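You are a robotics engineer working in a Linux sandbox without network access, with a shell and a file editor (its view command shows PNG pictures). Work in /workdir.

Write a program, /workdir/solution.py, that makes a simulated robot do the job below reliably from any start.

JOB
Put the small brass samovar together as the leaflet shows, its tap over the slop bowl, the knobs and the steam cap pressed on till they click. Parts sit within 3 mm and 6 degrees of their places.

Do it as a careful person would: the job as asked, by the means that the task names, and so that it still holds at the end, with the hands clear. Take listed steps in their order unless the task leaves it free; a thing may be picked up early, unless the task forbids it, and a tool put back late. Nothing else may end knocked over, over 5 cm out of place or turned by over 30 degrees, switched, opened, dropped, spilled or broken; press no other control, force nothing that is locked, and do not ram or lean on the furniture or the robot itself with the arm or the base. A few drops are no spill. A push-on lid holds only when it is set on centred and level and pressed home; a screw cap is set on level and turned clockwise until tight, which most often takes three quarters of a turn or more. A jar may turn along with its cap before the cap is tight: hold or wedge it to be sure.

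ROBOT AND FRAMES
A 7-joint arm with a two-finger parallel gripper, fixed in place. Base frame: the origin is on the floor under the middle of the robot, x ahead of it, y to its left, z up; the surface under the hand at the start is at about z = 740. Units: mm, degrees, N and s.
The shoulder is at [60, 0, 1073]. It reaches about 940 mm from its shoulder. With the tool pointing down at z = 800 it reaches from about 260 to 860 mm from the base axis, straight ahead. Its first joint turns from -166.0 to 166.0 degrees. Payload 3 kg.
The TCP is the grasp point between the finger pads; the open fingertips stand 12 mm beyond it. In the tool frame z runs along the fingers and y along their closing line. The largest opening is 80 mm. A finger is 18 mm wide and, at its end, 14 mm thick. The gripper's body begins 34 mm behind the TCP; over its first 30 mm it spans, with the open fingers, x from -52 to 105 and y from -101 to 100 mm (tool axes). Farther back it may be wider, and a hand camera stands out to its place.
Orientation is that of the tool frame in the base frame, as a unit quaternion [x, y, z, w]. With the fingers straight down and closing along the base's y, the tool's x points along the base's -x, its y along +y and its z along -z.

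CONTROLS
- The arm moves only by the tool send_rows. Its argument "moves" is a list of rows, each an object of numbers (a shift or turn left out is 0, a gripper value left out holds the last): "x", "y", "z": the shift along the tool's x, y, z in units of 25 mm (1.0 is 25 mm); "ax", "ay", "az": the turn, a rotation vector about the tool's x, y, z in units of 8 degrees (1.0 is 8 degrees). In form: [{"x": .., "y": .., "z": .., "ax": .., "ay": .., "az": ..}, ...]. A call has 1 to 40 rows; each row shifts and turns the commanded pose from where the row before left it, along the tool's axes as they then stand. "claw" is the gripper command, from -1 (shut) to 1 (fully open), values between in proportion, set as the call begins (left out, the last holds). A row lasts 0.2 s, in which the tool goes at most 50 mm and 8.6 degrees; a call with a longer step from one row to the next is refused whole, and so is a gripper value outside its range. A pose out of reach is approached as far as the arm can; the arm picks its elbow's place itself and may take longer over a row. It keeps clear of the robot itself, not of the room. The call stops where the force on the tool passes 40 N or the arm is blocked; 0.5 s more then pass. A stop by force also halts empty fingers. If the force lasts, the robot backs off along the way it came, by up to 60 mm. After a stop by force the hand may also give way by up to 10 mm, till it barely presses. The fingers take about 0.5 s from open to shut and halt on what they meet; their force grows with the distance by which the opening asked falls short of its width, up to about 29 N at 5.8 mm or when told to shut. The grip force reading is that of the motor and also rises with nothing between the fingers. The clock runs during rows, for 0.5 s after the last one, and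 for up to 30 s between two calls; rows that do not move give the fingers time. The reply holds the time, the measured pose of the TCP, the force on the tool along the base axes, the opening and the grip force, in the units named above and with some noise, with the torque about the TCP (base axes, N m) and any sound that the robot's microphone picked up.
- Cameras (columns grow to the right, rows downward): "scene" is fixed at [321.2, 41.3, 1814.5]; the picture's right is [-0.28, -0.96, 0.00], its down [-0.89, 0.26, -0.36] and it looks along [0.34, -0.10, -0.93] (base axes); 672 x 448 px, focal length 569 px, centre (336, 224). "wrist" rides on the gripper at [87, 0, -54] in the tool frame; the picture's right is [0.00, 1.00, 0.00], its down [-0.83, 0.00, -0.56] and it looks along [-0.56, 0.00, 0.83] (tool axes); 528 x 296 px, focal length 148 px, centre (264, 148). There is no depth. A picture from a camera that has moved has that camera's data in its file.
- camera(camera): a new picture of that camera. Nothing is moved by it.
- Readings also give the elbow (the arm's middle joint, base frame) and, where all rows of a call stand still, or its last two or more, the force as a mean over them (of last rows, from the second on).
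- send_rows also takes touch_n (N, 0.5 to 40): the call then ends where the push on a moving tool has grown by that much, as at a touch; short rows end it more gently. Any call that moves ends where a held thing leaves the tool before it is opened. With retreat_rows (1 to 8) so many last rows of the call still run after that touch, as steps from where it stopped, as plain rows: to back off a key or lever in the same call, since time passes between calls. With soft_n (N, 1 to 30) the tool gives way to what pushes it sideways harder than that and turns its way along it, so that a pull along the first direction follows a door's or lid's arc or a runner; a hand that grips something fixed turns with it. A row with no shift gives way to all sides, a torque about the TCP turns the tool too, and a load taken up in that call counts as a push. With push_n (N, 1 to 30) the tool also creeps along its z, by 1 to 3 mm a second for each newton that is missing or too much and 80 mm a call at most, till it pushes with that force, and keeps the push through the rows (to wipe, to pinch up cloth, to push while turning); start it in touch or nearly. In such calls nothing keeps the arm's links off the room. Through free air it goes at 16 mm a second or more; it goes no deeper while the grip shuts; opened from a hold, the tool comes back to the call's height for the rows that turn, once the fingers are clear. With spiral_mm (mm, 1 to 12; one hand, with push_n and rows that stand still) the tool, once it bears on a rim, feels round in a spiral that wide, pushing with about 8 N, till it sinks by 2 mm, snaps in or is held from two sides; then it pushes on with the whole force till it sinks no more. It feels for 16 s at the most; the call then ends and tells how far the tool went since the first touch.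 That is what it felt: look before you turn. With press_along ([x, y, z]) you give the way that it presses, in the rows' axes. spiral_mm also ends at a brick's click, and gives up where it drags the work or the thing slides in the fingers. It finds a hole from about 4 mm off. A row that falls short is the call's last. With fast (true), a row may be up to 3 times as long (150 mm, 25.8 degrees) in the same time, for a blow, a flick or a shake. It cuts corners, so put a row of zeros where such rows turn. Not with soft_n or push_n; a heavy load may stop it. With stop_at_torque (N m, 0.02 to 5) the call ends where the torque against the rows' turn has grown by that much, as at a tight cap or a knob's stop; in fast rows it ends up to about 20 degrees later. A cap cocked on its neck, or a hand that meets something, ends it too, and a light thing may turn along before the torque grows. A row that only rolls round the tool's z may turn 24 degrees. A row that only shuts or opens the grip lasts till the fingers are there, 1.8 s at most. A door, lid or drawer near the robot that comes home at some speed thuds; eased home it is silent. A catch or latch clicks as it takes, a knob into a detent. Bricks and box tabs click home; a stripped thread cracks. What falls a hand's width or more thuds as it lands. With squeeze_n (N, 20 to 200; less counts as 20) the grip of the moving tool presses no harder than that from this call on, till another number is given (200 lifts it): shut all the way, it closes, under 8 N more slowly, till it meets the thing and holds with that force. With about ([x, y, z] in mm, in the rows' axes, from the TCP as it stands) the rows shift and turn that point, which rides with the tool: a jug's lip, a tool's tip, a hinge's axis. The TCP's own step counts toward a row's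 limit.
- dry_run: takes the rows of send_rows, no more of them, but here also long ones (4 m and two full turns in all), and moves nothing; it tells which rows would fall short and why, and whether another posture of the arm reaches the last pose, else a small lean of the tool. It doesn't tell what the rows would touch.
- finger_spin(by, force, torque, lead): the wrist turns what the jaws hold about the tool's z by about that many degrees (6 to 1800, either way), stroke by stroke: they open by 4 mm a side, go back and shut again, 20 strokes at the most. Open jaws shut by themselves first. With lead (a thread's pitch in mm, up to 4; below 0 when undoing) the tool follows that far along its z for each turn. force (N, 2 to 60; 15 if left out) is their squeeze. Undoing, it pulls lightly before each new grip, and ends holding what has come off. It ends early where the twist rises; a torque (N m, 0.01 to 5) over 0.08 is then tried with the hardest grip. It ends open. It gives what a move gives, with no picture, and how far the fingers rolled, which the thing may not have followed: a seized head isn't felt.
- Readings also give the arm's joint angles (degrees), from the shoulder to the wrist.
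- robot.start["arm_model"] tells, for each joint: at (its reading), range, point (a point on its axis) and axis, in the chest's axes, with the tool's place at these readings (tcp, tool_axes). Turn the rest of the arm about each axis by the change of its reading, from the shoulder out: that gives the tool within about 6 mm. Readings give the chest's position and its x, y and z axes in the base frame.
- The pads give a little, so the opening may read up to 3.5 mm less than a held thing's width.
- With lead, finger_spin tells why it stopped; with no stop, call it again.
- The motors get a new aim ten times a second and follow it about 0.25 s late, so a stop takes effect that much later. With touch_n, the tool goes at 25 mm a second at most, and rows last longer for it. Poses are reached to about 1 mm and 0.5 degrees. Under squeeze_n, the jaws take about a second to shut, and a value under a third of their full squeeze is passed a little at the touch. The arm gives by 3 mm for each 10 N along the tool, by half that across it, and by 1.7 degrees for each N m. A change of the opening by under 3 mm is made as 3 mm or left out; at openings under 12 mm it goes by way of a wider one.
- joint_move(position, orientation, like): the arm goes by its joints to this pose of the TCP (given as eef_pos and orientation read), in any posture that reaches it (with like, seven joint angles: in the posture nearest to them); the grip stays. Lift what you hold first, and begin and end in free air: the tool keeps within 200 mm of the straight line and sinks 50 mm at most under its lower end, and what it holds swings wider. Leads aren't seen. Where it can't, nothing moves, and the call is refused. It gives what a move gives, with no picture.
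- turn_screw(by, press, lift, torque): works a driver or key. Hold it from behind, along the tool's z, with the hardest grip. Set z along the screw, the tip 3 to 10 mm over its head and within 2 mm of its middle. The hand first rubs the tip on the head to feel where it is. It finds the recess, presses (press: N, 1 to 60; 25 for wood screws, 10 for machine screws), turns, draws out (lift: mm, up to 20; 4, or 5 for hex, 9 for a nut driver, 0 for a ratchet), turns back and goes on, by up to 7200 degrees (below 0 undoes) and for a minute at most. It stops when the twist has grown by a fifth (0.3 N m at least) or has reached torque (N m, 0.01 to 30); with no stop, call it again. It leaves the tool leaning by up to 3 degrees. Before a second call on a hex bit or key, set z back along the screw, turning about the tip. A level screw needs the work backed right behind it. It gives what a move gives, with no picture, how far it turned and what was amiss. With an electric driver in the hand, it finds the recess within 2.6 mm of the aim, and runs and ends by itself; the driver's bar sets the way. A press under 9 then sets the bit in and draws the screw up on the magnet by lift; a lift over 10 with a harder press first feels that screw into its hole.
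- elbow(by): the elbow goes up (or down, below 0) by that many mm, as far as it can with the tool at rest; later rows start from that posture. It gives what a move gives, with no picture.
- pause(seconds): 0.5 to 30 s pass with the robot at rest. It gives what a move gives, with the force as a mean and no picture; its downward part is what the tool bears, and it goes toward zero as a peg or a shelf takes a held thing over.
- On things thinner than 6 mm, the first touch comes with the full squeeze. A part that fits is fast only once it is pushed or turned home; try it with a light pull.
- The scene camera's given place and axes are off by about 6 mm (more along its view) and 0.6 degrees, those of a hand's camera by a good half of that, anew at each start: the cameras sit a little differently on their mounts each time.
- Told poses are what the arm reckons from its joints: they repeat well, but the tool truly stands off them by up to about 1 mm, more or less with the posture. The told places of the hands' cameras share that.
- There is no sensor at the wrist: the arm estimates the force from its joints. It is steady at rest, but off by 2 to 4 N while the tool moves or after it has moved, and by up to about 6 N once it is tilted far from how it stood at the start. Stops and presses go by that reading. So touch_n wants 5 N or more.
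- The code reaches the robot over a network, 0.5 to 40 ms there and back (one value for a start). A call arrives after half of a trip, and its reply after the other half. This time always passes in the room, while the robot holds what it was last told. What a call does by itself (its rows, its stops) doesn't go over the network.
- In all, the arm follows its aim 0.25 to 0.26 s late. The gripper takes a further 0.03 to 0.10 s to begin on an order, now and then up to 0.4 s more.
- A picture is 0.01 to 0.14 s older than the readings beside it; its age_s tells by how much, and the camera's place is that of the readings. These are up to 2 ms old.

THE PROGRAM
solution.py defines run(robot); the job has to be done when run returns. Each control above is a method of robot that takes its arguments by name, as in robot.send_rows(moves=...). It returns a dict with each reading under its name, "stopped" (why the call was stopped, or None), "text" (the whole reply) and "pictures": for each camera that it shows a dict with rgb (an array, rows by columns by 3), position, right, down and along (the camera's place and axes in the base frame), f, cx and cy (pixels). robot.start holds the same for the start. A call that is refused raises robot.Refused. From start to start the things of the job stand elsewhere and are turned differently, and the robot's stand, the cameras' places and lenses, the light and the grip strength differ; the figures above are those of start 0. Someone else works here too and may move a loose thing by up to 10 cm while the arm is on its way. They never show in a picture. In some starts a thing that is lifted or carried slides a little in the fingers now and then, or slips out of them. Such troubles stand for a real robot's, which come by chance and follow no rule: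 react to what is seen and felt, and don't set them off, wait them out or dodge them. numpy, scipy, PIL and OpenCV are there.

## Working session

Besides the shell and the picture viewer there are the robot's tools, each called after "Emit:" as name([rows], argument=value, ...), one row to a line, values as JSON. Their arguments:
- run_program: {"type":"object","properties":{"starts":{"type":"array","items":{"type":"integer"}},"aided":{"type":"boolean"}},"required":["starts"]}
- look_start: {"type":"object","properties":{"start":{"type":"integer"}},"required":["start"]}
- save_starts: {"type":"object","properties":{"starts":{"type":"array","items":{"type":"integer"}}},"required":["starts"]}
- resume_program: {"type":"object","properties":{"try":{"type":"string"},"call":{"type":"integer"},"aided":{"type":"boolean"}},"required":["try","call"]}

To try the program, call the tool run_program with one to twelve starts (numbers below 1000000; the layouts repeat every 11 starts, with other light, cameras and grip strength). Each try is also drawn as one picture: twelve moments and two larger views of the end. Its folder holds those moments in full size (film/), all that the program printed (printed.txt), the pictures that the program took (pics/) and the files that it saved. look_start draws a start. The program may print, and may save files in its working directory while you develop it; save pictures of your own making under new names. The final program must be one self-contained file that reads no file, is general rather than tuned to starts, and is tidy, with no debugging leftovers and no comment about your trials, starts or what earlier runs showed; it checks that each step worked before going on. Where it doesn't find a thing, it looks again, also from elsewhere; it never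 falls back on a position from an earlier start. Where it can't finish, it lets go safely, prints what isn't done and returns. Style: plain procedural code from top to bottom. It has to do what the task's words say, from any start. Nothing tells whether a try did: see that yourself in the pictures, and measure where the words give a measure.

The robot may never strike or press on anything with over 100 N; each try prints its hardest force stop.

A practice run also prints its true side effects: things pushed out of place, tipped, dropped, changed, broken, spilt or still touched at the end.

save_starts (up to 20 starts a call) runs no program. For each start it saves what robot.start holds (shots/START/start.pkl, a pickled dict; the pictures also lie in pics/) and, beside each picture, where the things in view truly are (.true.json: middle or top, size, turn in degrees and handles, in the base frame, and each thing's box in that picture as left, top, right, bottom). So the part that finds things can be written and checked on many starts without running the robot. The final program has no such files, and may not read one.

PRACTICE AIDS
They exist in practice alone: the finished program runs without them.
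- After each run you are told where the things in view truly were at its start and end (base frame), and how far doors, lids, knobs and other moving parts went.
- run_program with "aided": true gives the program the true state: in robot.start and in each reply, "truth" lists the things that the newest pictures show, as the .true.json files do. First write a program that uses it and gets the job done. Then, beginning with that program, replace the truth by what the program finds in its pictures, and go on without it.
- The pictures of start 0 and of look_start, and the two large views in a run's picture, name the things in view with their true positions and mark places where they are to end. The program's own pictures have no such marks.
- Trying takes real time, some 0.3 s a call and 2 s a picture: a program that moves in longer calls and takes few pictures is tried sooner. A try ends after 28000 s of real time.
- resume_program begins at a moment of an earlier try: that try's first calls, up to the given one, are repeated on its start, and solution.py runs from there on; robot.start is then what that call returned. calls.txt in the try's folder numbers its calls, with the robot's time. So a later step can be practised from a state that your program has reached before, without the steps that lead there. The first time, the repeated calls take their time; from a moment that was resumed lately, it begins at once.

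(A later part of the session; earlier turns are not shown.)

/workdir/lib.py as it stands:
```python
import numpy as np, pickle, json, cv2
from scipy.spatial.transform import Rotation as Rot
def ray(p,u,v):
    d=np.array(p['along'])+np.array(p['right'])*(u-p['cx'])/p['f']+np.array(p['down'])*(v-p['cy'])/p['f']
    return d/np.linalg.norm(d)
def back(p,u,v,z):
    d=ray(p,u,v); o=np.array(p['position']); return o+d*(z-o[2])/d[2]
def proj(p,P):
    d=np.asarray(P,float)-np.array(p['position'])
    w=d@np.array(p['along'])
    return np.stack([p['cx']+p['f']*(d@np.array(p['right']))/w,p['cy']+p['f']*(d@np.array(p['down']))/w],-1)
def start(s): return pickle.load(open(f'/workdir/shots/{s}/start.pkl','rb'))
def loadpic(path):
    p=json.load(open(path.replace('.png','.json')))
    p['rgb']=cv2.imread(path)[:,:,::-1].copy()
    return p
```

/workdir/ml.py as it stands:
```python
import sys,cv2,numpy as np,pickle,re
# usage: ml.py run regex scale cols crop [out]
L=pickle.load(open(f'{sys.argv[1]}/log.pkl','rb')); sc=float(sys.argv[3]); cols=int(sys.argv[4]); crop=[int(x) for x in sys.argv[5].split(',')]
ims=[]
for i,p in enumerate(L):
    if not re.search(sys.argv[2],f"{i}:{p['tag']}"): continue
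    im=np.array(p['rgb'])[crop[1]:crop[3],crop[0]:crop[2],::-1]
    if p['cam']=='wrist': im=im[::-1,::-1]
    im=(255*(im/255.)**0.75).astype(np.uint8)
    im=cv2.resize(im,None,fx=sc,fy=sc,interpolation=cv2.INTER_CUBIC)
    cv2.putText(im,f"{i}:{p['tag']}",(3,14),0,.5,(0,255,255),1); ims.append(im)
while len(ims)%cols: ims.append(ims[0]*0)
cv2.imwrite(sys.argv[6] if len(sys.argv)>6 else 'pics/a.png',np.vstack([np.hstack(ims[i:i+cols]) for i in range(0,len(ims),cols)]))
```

Emit:
run_program(starts=[4], aided=true)

```text
start 4: the program ran to its end; ended at 142 s after 117 calls; force stops 0; side effects: none; picture: runs/007_start4/film.png
truly, at the start (base frame, mm): samovar stand middle [713.0, 12.0, 753.0], turned -90.0 degrees; slop bowl middle [534.0, 45.0, 753.0], turned -121.0 degrees; ash cup middle [550.0, 252.0, 751.0], turned -117.0 degrees; draught collar middle [465.0, 249.0, 762.0], turned -129.0 degrees; fire grate middle [574.0, 439.0, 751.0], turned -67.0 degrees; samovar body middle [753.0, 223.0, 788.0], turned -85.0 degrees; fire tube middle [844.0, 363.0, 808.0], turned -93.0 degrees; tap key middle [534.0, -88.0, 772.0], turned -118.0 degrees; rim ring middle [840.0, -166.0, 748.0], turned -87.0 degrees; brass lid middle [834.0, -345.0, 753.0], turned -88.0 degrees; samovar crown middle [630.0, -126.0, 760.0], turned -60.0 degrees; flowered teapot middle [705.0, -258.0, 768.0], turned -87.0 degrees; leaf sieve middle [674.0, -432.0, 760.0], turned -105.0 degrees; china lid middle [532.0, -388.0, 754.0], turned -84.0 degrees; lid knob middle [628.0, -224.0, 751.0], turned -82.0 degrees; lid knob middle [484.0, -168.0, 751.0], turned -109.0 degrees
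truly, at the end (base frame, mm): samovar stand middle [713.0, 12.0, 753.0], turned -90.0 degrees; slop bowl middle [534.0, 45.0, 753.0], turned -121.0 degrees; ash cup middle [550.0, 252.0, 751.0], turned -117.0 degrees; draught collar middle [465.0, 249.0, 762.0], turned -129.0 degrees; fire grate middle [574.0, 439.0, 751.0], turned -67.0 degrees; samovar body middle [754.0, 222.0, 788.0], turned -84.0 degrees; fire tube middle [844.0, 363.0, 808.0], turned -93.0 degrees; tap key middle [534.0, -88.0, 772.0], turned -118.0 degrees; rim ring middle [835.0, -169.0, 748.0], turned -98.0 degrees; brass lid middle [834.0, -345.0, 753.0], turned -88.0 degrees; samovar crown middle [630.0, -126.0, 760.0], turned -60.0 degrees; flowered teapot middle [705.0, -258.0, 768.0], turned -87.0 degrees; leaf sieve middle [674.0, -432.0, 760.0], turned -105.0 degrees; china lid middle [532.0, -388.0, 754.0], turned -84.0 degrees; lid knob middle [628.0, -224.0, 751.0], turned -82.0 degrees; lid knob middle [484.0, -168.0, 751.0], turned -109.0 degrees
 ang 0.35 None F [0.2, 1.0, -2.4] w 50.4 0.0 t 109.9 q [16, 70, -50, 63, 51, 67, -19]
go [ 700. -280.  900.] -> [700.7, -280.2, 900.3] ang 0.37 None F [0.0, 2.0, -3.1] w 50.4 0.0 t 112.0 q [19, 56, -58, 87, 50, 66, -26]
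go [ 806.6 -332.8  830. ] -> [807.7, -333.2, 830.5] ang 0.33 None F [1.8, -0.1, -2.9] w 50.4 0.0 t 114.1 q [3, 73, -48, 60, 57, 53, -21]
go [ 815.7 -336.9  800. ] -> [815.9, -337.3, 801.6] ang 0.28 None F [1.0, 2.7, -2.7] w 50.4 0.1 t 115.0 q [2, 75, -46, 60, 60, 44, -24]
go [ 813.5 -288.6  860. ] -> [813.1, -287.7, 860.6] ang 0.23 None F [0.5, 1.3, -2.1] w 50.4 0.0 t 117.2 q [-10, 82, -52, 24, 51, 83, 42]
go [ 700. -280.  900.] -> [700.2, -280.6, 901.1] ang 0.26 None F [0.9, 0.9, -3.2] w 50.4 0.1 t 119.1 q [19, 54, -57, 88, 49, 65, 61]
go [ 750. -300.  900.] -> [735.2, -294.5, 900.8] ang 28.87 None F [0.9, 0.4, -2.2] w 50.4 0.1 t 122.2 q [24, 77, -80, 82, 81, 77, 119]
go [ 806.6 -332.8  860. ] -> [736.6, -295.6, 900.0] ang 31.11 None F [1.0, 1.3, -3.4] w 50.4 0.0 t 123.0 q [24, 82, -85, 81, 87, 81, 119]
go [ 824.9 -340.9  820. ] -> [737.1, -294.5, 900.1] ang 33.41 None F [0.5, 1.5, -3.9] w 50.4 0.1 t 123.8 q [25, 83, -86, 81, 88, 82, 119]
go [ 834. -345.  790.] -> [737.1, -294.6, 900.0] ang 33.35 None F [0.6, 1.4, -3.7] w 50.4 0.0 t 124.5 q [25, 83, -86, 81, 88, 82, 119]
go [ 750. -300.  900.] -> [737.1, -294.6, 900.0] ang 28.73 None F [0.5, 1.6, -3.9] w 50.4 0.0 t 125.3 q [25, 83, -86, 81, 88, 82, 119]
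go [ 600. -100. 1000.] -> [600.1, -99.8, 999.1] ang 0.37 None F [1.8, 1.4, -1.6] w 50.4 0.0 t 128.0 q [65, 74, -100, 118, 72, 91, 45]
go [ 600.  100. 1000.] -> [600.1, 99.8, 998.8] ang 0.36 None F [-0.4, 2.1, -1.4] w 50.4 0.1 t 131.1 q [87, 68, -97, 118, 67, 85, -32]
go [ 700.  280. 1000.] -> [700.3, 279.8, 1000.2] ang 0.14 None F [1.4, 0.6, -2.7] w 50.4 0.0 t 132.7 q [88, 71, -88, 104, 89, 65, -44]
go [844. 363. 920.] -> [844.7, 364.7, 921.2] ang 0.34 None F [1.5, 0.7, -1.3] w 50.4 0.1 t 134.9 q [55, 84, -79, 51, 88, 62, -23]
go [ 700.  280. 1000.] -> [701.7, 280.7, 1000.1] ang 0.5 None F [0.8, 1.3, -2.1] w 50.4 0.0 t 137.3 q [74, 72, -89, 81, 72, 91, -32]
go [534.  45. 900.] -> [535.1, 45.6, 898.5] ang 0.47 None F [0.4, 2.4, -1.1] w 50.4 0.2 t 139.2 q [91, 75, -91, 135, 79, 80, -43]
go [534.  45. 790.] -> [536.4, 45.7, 788.4] ang 0.32 None F [2.1, 0.4, -2.9] w 50.4 0.1 t 140.4 q [87, 80, -76, 133, 92, 72, -45]
go [574.  45. 830.] -> [575.5, 45.5, 829.2] ang 0.21 None F [0.2, 0.5, -3.5] w 50.4 0.0 t 141.5 q [75, 78, -81, 116, 73, 88, -39]
```

```bash
cd /workdir; cut -c1-200 runs/007_start4/printed.txt | sed -n 1,75p | grep -vE "^(chest|elbow|joint|orient|time|eef|grip_w|finger)" | sed 's/ None F / F/; s/ang //' ; python3 ml.py runs/007_start4 'body (grip|held|side)|ring (grip|held)' 1 3 0,0,528,296
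```

```text
go [ 600.    0. 1000.] -> [599.7, -0.0, 1000.6] 0.11 F[-0.5, 0.8, -3.8] w 80.1 0.0 t 2.3 q [6, 3, -6, 126, 0, 51, 0]
go [719.5  12.  830. ] -> [719.4, 12.2, 830.6] 0.16 F[0.6, 2.2, -1.6] w 80.1 0.0 t 4.6 q [5, 38, -4, 102, 4, 41, -2]
go [789.5  12.  830. ] -> [789.7, 12.2, 830.4] 0.26 F[0.0, 0.6, -1.5] w 80.1 0.2 t 5.5 q [4, 49, -4, 80, 4, 51, -1]
go [749.5  12.  900. ] -> [749.0, 12.1, 899.7] 0.16 F[0.1, 0.7, -2.5] w 80.1 0.0 t 6.5 q [5, 35, -4, 94, 3, 51, -1]
go [819.5  12.  900. ] -> [802.9, 11.9, 900.2] 4.61 F[-0.3, 1.1, -1.6] w 80.1 0.1 t 7.8 q [2, 64, -4, 39, 3, 92, 0]
go [749.5  12.  880. ] -> [749.8, 12.4, 880.7] 0.36 F[0.2, 0.6, -2.7] w 80.1 0.0 t 10.1 q [-4, 37, 6, 94, -5, 49, -56]
go [734.5  38.  880. ] -> [734.7, 38.9, 880.0] 0.55 F[0.7, 1.0, -3.0] w 80.1 0.0 t 12.3 q [-12, 36, 17, 97, -14, 48, -108]
go [689.5  12.  900. ] -> [689.6, 13.3, 899.5] 0.53 F[1.2, 1.8, -3.1] w 80.1 0.0 t 15.8 q [4, 26, -3, 109, 2, 45, 0]
go [749.5  12.  880. ] -> [749.8, 13.3, 879.7] 0.71 F[-0.7, 1.3, -3.0] w 80.1 0.1 t 18.0 q [12, 38, -13, 93, 10, 50, 56]
go [734.5 -14.  880. ] -> [734.7, -13.2, 880.0] 0.36 F[0.9, 1.6, -1.6] w 80.1 0.2 t 20.1 q [21, 38, -25, 97, 20, 50, 107]
go [749.5  12.  880. ] -> [742.6, 1.2, 879.2] 26.24 F[0.6, 1.6, -1.5] w 80.1 0.1 t 22.7 q [54, 83, -86, 90, 83, 86, 118]
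go [749.5  12.  850. ] -> [750.0, 11.8, 849.7] 0.2 F[-0.4, 1.4, -1.7] w 80.1 0.0 t 24.9 q [54, 84, -83, 88, 84, 83, 56]
go [729.5  12.  830. ] -> [729.8, 11.7, 830.2] 0.12 F[0.3, 1.4, -2.4] w 80.1 0.0 t 27.9 q [67, 82, -76, 109, 107, 56, -50]
go [700. 100. 950.] -> [700.3, 99.5, 950.8] 0.32 F[1.0, 1.0, -2.8] w 80.1 0.1 t 29.4 q [69, 72, -88, 98, 73, 85, -28]
go [780.5 225.4 900. ] -> [782.1, 225.8, 901.2] 0.39 F[1.3, 0.7, -2.1] w 80.1 0.0 t 31.5 q [56, 79, -80, 65, 76, 86, -13]
go [710.8 219.3 880. ] -> [712.1, 219.2, 880.8] 0.46 F[2.0, 2.2, -3.3] w 80.1 0.1 t 32.5 q [71, 78, -81, 89, 78, 82, -20]
go [690.8 217.6 860. ] -> [692.5, 217.5, 861.4] 0.52 F[-0.6, -1.4, -2.6] w 80.1 0.1 t 34.0 q [89, 82, -78, 112, 104, 50, -34]
go [810.4 228.  940. ] -> [795.3, 224.7, 930.2] 6.04 F[0.9, 2.2, -2.6] w 80.1 0.1 t 36.0 q [32, 80, -75, 26, 72, 102, 1]
go [780.5 225.4 900. ] -> [780.3, 227.0, 899.8] 0.53 F[0.4, 2.7, -1.5] w 80.1 0.1 t 38.0 q [56, 77, -77, 66, 73, 84, 42]
go [780.5 225.4 880. ] -> [780.3, 227.3, 879.5] 0.26 F[0.4, 1.0, -2.1] w 80.1 0.0 t 39.5 q [56, 80, -77, 66, 75, 83, 77]
go [784.9 175.6 880. ] -> [784.6, 177.8, 879.5] 0.26 F[1.0, 2.7, -1.7] w 80.1 0.0 t 40.5 q [55, 79, -78, 70, 76, 83, 71]
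go [780.5 225.4 940. ] -> [780.0, 227.0, 940.7] 0.15 F[0.7, 1.8, -3.7] w 80.1 0.0 t 44.9 q [55, 71, -73, 65, 66, 84, -66]
go [780.5 225.4 900. ] -> [780.6, 227.2, 900.2] 0.41 F[-0.8, 1.2, -3.4] w 60.0 0.0 t 46.8 q [55, 76, -75, 66, 70, 82, -12]
go [780.5 225.4 850. ] -> [780.7, 227.4, 851.2] 0.13 F[0.2, 2.1, -3.1] w 60.0 0.0 t 47.8 q [55, 78, -71, 66, 71, 78, -12]
go [780.5 225.4 831. ] -> [780.6, 227.5, 831.6] 0.07 F[0.0, 3.3, -3.0] w 60.0 0.0 t 49.1 q [55, 80, -71, 66, 73, 77, -13]
claw 80 -> 73.8 0.1 [780.5, 227.4, 831.1] [-0.7, 0.8, -4.0] None
claw 80 -> 73.8 0.1 [780.5, 227.4, 831.1] [-0.8, 0.7, -3.9] None
go [780.5 225.4 851. ] -> [780.1, 227.5, 849.9] 0.13 F[1.7, 0.8, -7.3] w 73.8 0.1 t 57.4 q [55, 79, -72, 67, 72, 78, -13]
force: [2.0, 0.9, -7.4]
mean force: [1.83, 0.77, -7.39]
wrist_torque: [-0.05, 0.2, -0.09]
go [780.5 225.4 920. ] -> [780.5, 226.6, 918.3] 0.07 F[0.2, 0.5, -7.8] w 73.8 0.0 t 60.5 q [55, 74, -75, 66, 70, 84, -12]
go [ 600.  100. 1000.] -> [599.2, 102.1, 997.5] 0.47 F[0.1, 3.6, -8.8] w 73.8 0.0 t 62.7 q [88, 62, -95, 119, 64, 81, -30]
go [ 450. -300. 1200.] -> [450.3, -299.8, 1202.0] 0.19 F[1.6, 0.8, -7.7] w 73.8 0.1 t 66.4 q [57, 42, -118, 111, 37, 92, -47]
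go [ 420. -400. 1290.] -> [420.4, -398.2, 1292.9] 0.3 F[1.6, 1.8, -8.7] w 73.8 0.3 t 68.0 q [34, 28, -105, 87, 27, 100, -47]
go [ 420. -400. 1290.] -> [418.7, -401.6, 1290.2] 0.46 F[0.4, 2.0, -8.1] w 73.8 0.0 t 69.4 q [45, 44, -115, 100, 22, 81, -50]
go [ 420. -400. 1290.] -> [419.5, -401.2, 1290.4] 0.45 F[1.0, 1.8, -9.0] w 73.8 0.0 t 70.6 q [48, 57, -117, 111, 20, 66, -50]
go [ 450. -300. 1200.] -> [450.1, -300.0, 1200.0] 0.19 F[2.6, 0.9, -7.6] w 73.8 0.0 t 72.3 q [58, 41, -118, 111, 35, 90, -46]
go [ 600.  100. 1000.] -> [599.5, 99.9, 1000.1] 0.32 F[1.5, 2.2, -7.3] w 73.8 0.0 t 76.1 q [88, 60, -95, 119, 62, 80, -29]
go [780.5 225.4 920. ] -> [780.6, 224.6, 919.6] 0.12 F[-0.7, 1.1, -7.3] w 73.8 0.0 t 78.2 q [55, 73, -74, 66, 68, 82, -12]
go [780.5 225.4 828. ] -> [780.6, 225.1, 831.1] 0.33 F[2.4, 1.3, -2.8] w 73.8 0.1 t 82.6 q [54, 79, -69, 67, 71, 76, -13]
claw 55 -> 54.6 0.2 [780.3, 224.3, 831.3] [0.7, 2.0, -1.9] None
go [780.5 225.4 920. ] -> [780.2, 225.0, 919.5] 0.48 F[0.6, 2.1, -3.0] w 54.6 0.1 t 84.6 q [55, 73, -74, 66, 67, 83, -12]
go [ 700. -100.  900.] -> [699.2, -100.4, 900.8] 0.26 F[-0.4, 1.4, -2.1] w 54.6 0.1 t 86.8 q [50, 68, -78, 100, 70, 76, -33]
go [ 820.4 -161.8  820. ] -> [819.8, -162.3, 820.7] 0.33 F[0.8, 1.1, -2.8] w 54.6 0.0 t 88.3 q [18, 82, -68, 55, 70, 77, -21]
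go [ 840. -166.  780.] -> [838.8, -166.7, 780.8] 0.33 F[0.6, 0.9, -2.6] w 54.6 0.2 t 89.6 q [8, 89, -66, 36, 69, 77, -14]
go [ 840. -166.  752.] -> [838.4, -166.9, 753.1] 0.33 F[0.8, 1.2, -2.4] w 54.6 0.1 t 91.4 q [3, 93, -65, 28, 68, 76, -10]
claw 80 -> 67.5 0.0 [838.4, -166.9, 752.6] [0.3, 0.7, -2.8] None
claw 80 -> 67.5 0.1 [838.4, -166.9, 752.6] [0.4, 0.8, -2.8] None
go [ 840. -166.  800.] -> [839.2, -166.5, 800.7] 0.33 F[0.2, 0.5, -4.5] w 67.5 0.1 t 99.7 q [8, 84, -58, 39, 60, 76, -14]
go [ 600. -100. 1000.] -> [599.2, -99.5, 1000.9] 0.43 F[0.1, 0.4, -4.0] w 67.5 0.1 t 102.5 q [68, 43, -89, 120, 48, 68, -43]
go [ 840. -166.  800.] -> [838.9, -166.5, 800.3] 0.62 F[2.1, 1.8, -4.4] w 67.5 0.1 t 105.2 q [7, 83, -54, 39, 56, 75, -13]
go [ 840. -166.  750.] -> [838.3, -166.7, 752.6] 0.51 F[0.5, 1.3, 1.3] w 67.5 0.0 t 107.8 q [0, 90, -52, 26, 54, 74, -9]
claw 50 -> 50.7 0.7 [838.6, -165.5, 752.4] [-1.7, 3.6, 0.9] None
go [ 810.7 -159.8  830. ] -> [810.1, -159.2, 826.5] 0.35 F[0.2, 1.0, -2.4] w 50.4 0.0 t 109.9 q [16, 70, -50, 63, 51, 67, -19]
go [ 700. -280.  900.] -> [700.7, -280.2, 900.3] 0.37 F[0.0, 2.0, -3.1] w 50.4 0.0 t 112.0 q [19, 56, -58, 87, 50, 66, -26]
go [ 806.6 -332.8  830. ] -> [807.7, -333.2, 830.5] 0.33 F[1.8, -0.1, -2.9] w 50.4 0.0 t 114.1 q [3, 73, -48, 60, 57, 53, -21]
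go [ 815.7 -336.9  800. ] -> [815.9, -337.3, 801.6] 0.28 F[1.0, 2.7, -2.7] w 50.4 0.1 t 115.0 q [2, 75, -46, 60, 60, 44, -24]
go [ 813.5 -288.6  860. ] -> [813.1, -287.7, 860.6] 0.23 F[0.5, 1.3, -2.1] w 50.4 0.0 t 117.2 q [-10, 82, -52, 24, 51, 83, 42]
go [ 700. -280.  900.] -> [700.2, -280.6, 901.1] 0.26 F[0.9, 0.9, -3.2] w 50.4 0.1 t 119.1 q [19, 54, -57, 88, 49, 65, 61]
go [ 750. -300.  900.] -> [735.2, -294.5, 900.8] 28.87 F[0.9, 0.4, -2.2] w 50.4 0.1 t 122.2 q [24, 77, -80, 82, 81, 77, 119]
go [ 806.6 -332.8  860. ] -> [736.6, -295.6, 900.0] 31.11 F[1.0, 1.3, -3.4] w 50.4 0.0 t 123.0 q [24, 82, -85, 81, 87, 81, 119]
go [ 824.9 -340.9  820. ] -> [737.1, -294.5, 900.1] 33.41 F[0.5, 1.5, -3.9] w 50.4 0.1 t 123.8 q [25, 83, -86, 81, 88, 82, 119]
go [ 834. -345.  790.] -> [737.1, -294.6, 900.0] 33.35 F[0.6, 1.4, -3.7] w 50.4 0.0 t 124.5 q [25, 83, -86, 81, 88, 82, 119]
go [ 750. -300.  900.] -> [737.1, -294.6, 900.0] 28.73 F[0.5, 1.6, -3.9] w 50.4 0.0 t 125.3 q [25, 83, -86, 81, 88, 82, 119]
go [ 600. -100. 1000.] -> [600.1, -99.8, 999.1] 0.37 F[1.8, 1.4, -1.6] w 50.4 0.0 t 128.0 q [65, 74, -100, 118, 72, 91, 45]
```

View /workdir/pics/a.png

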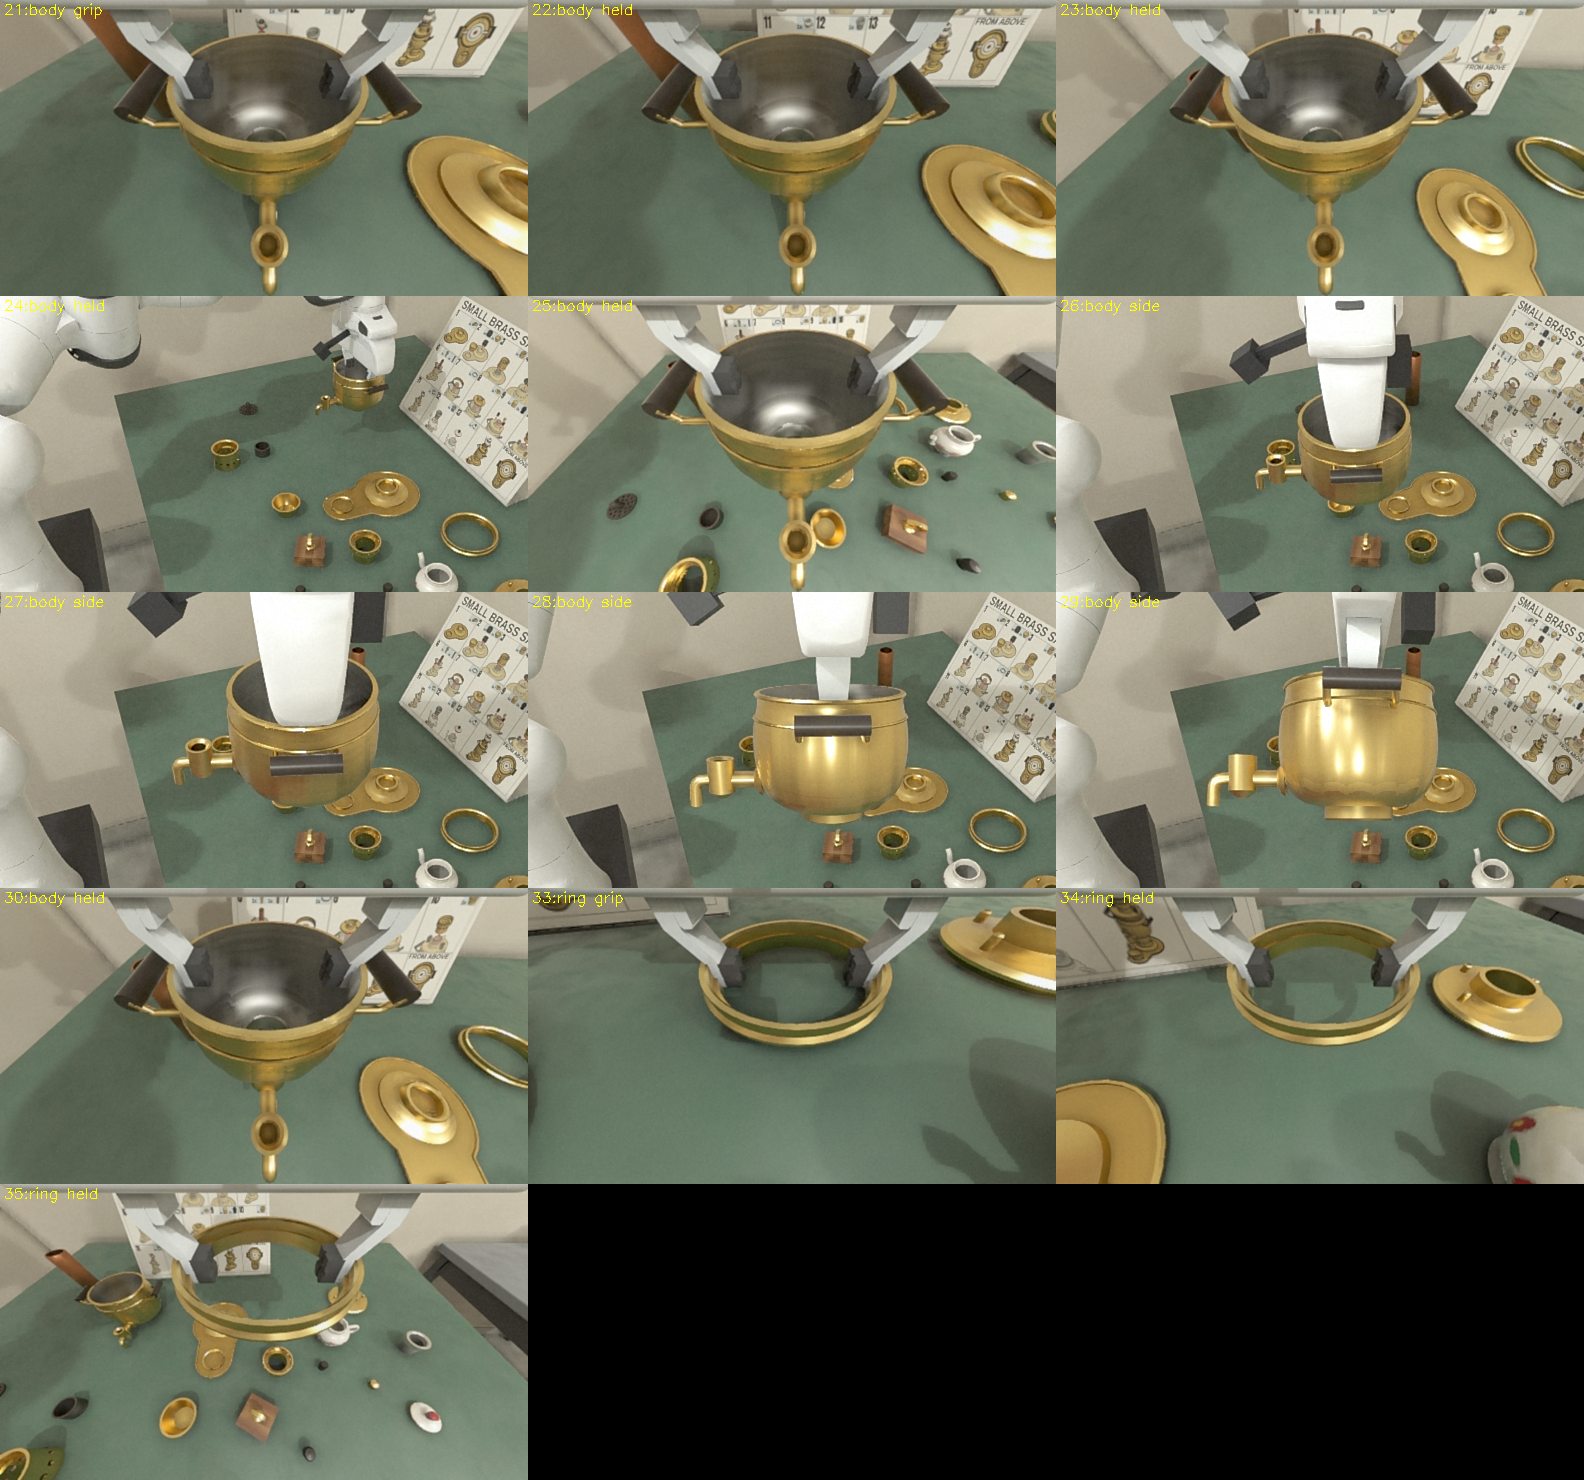

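```bash
cd /workdir; python3 ml.py runs/007_start4 '^(0|1|10|11):' 4 2 164,20,364,200 pics/b.png; python3 grid.py runs/007_start4 5 120 -30 110 1 29; cp pics/a.png pics/c.png; python3 grid.py runs/006_start4 6 68 -25 65 2 40 39 65 70
```

```text
29 body side 397.36033999999995
40 flowered teapot side2 199.70298000000003
39 flowered teapot side 199.62842
65 rim ring side 241.1226900000001
70 brass lid side 199.50676
```

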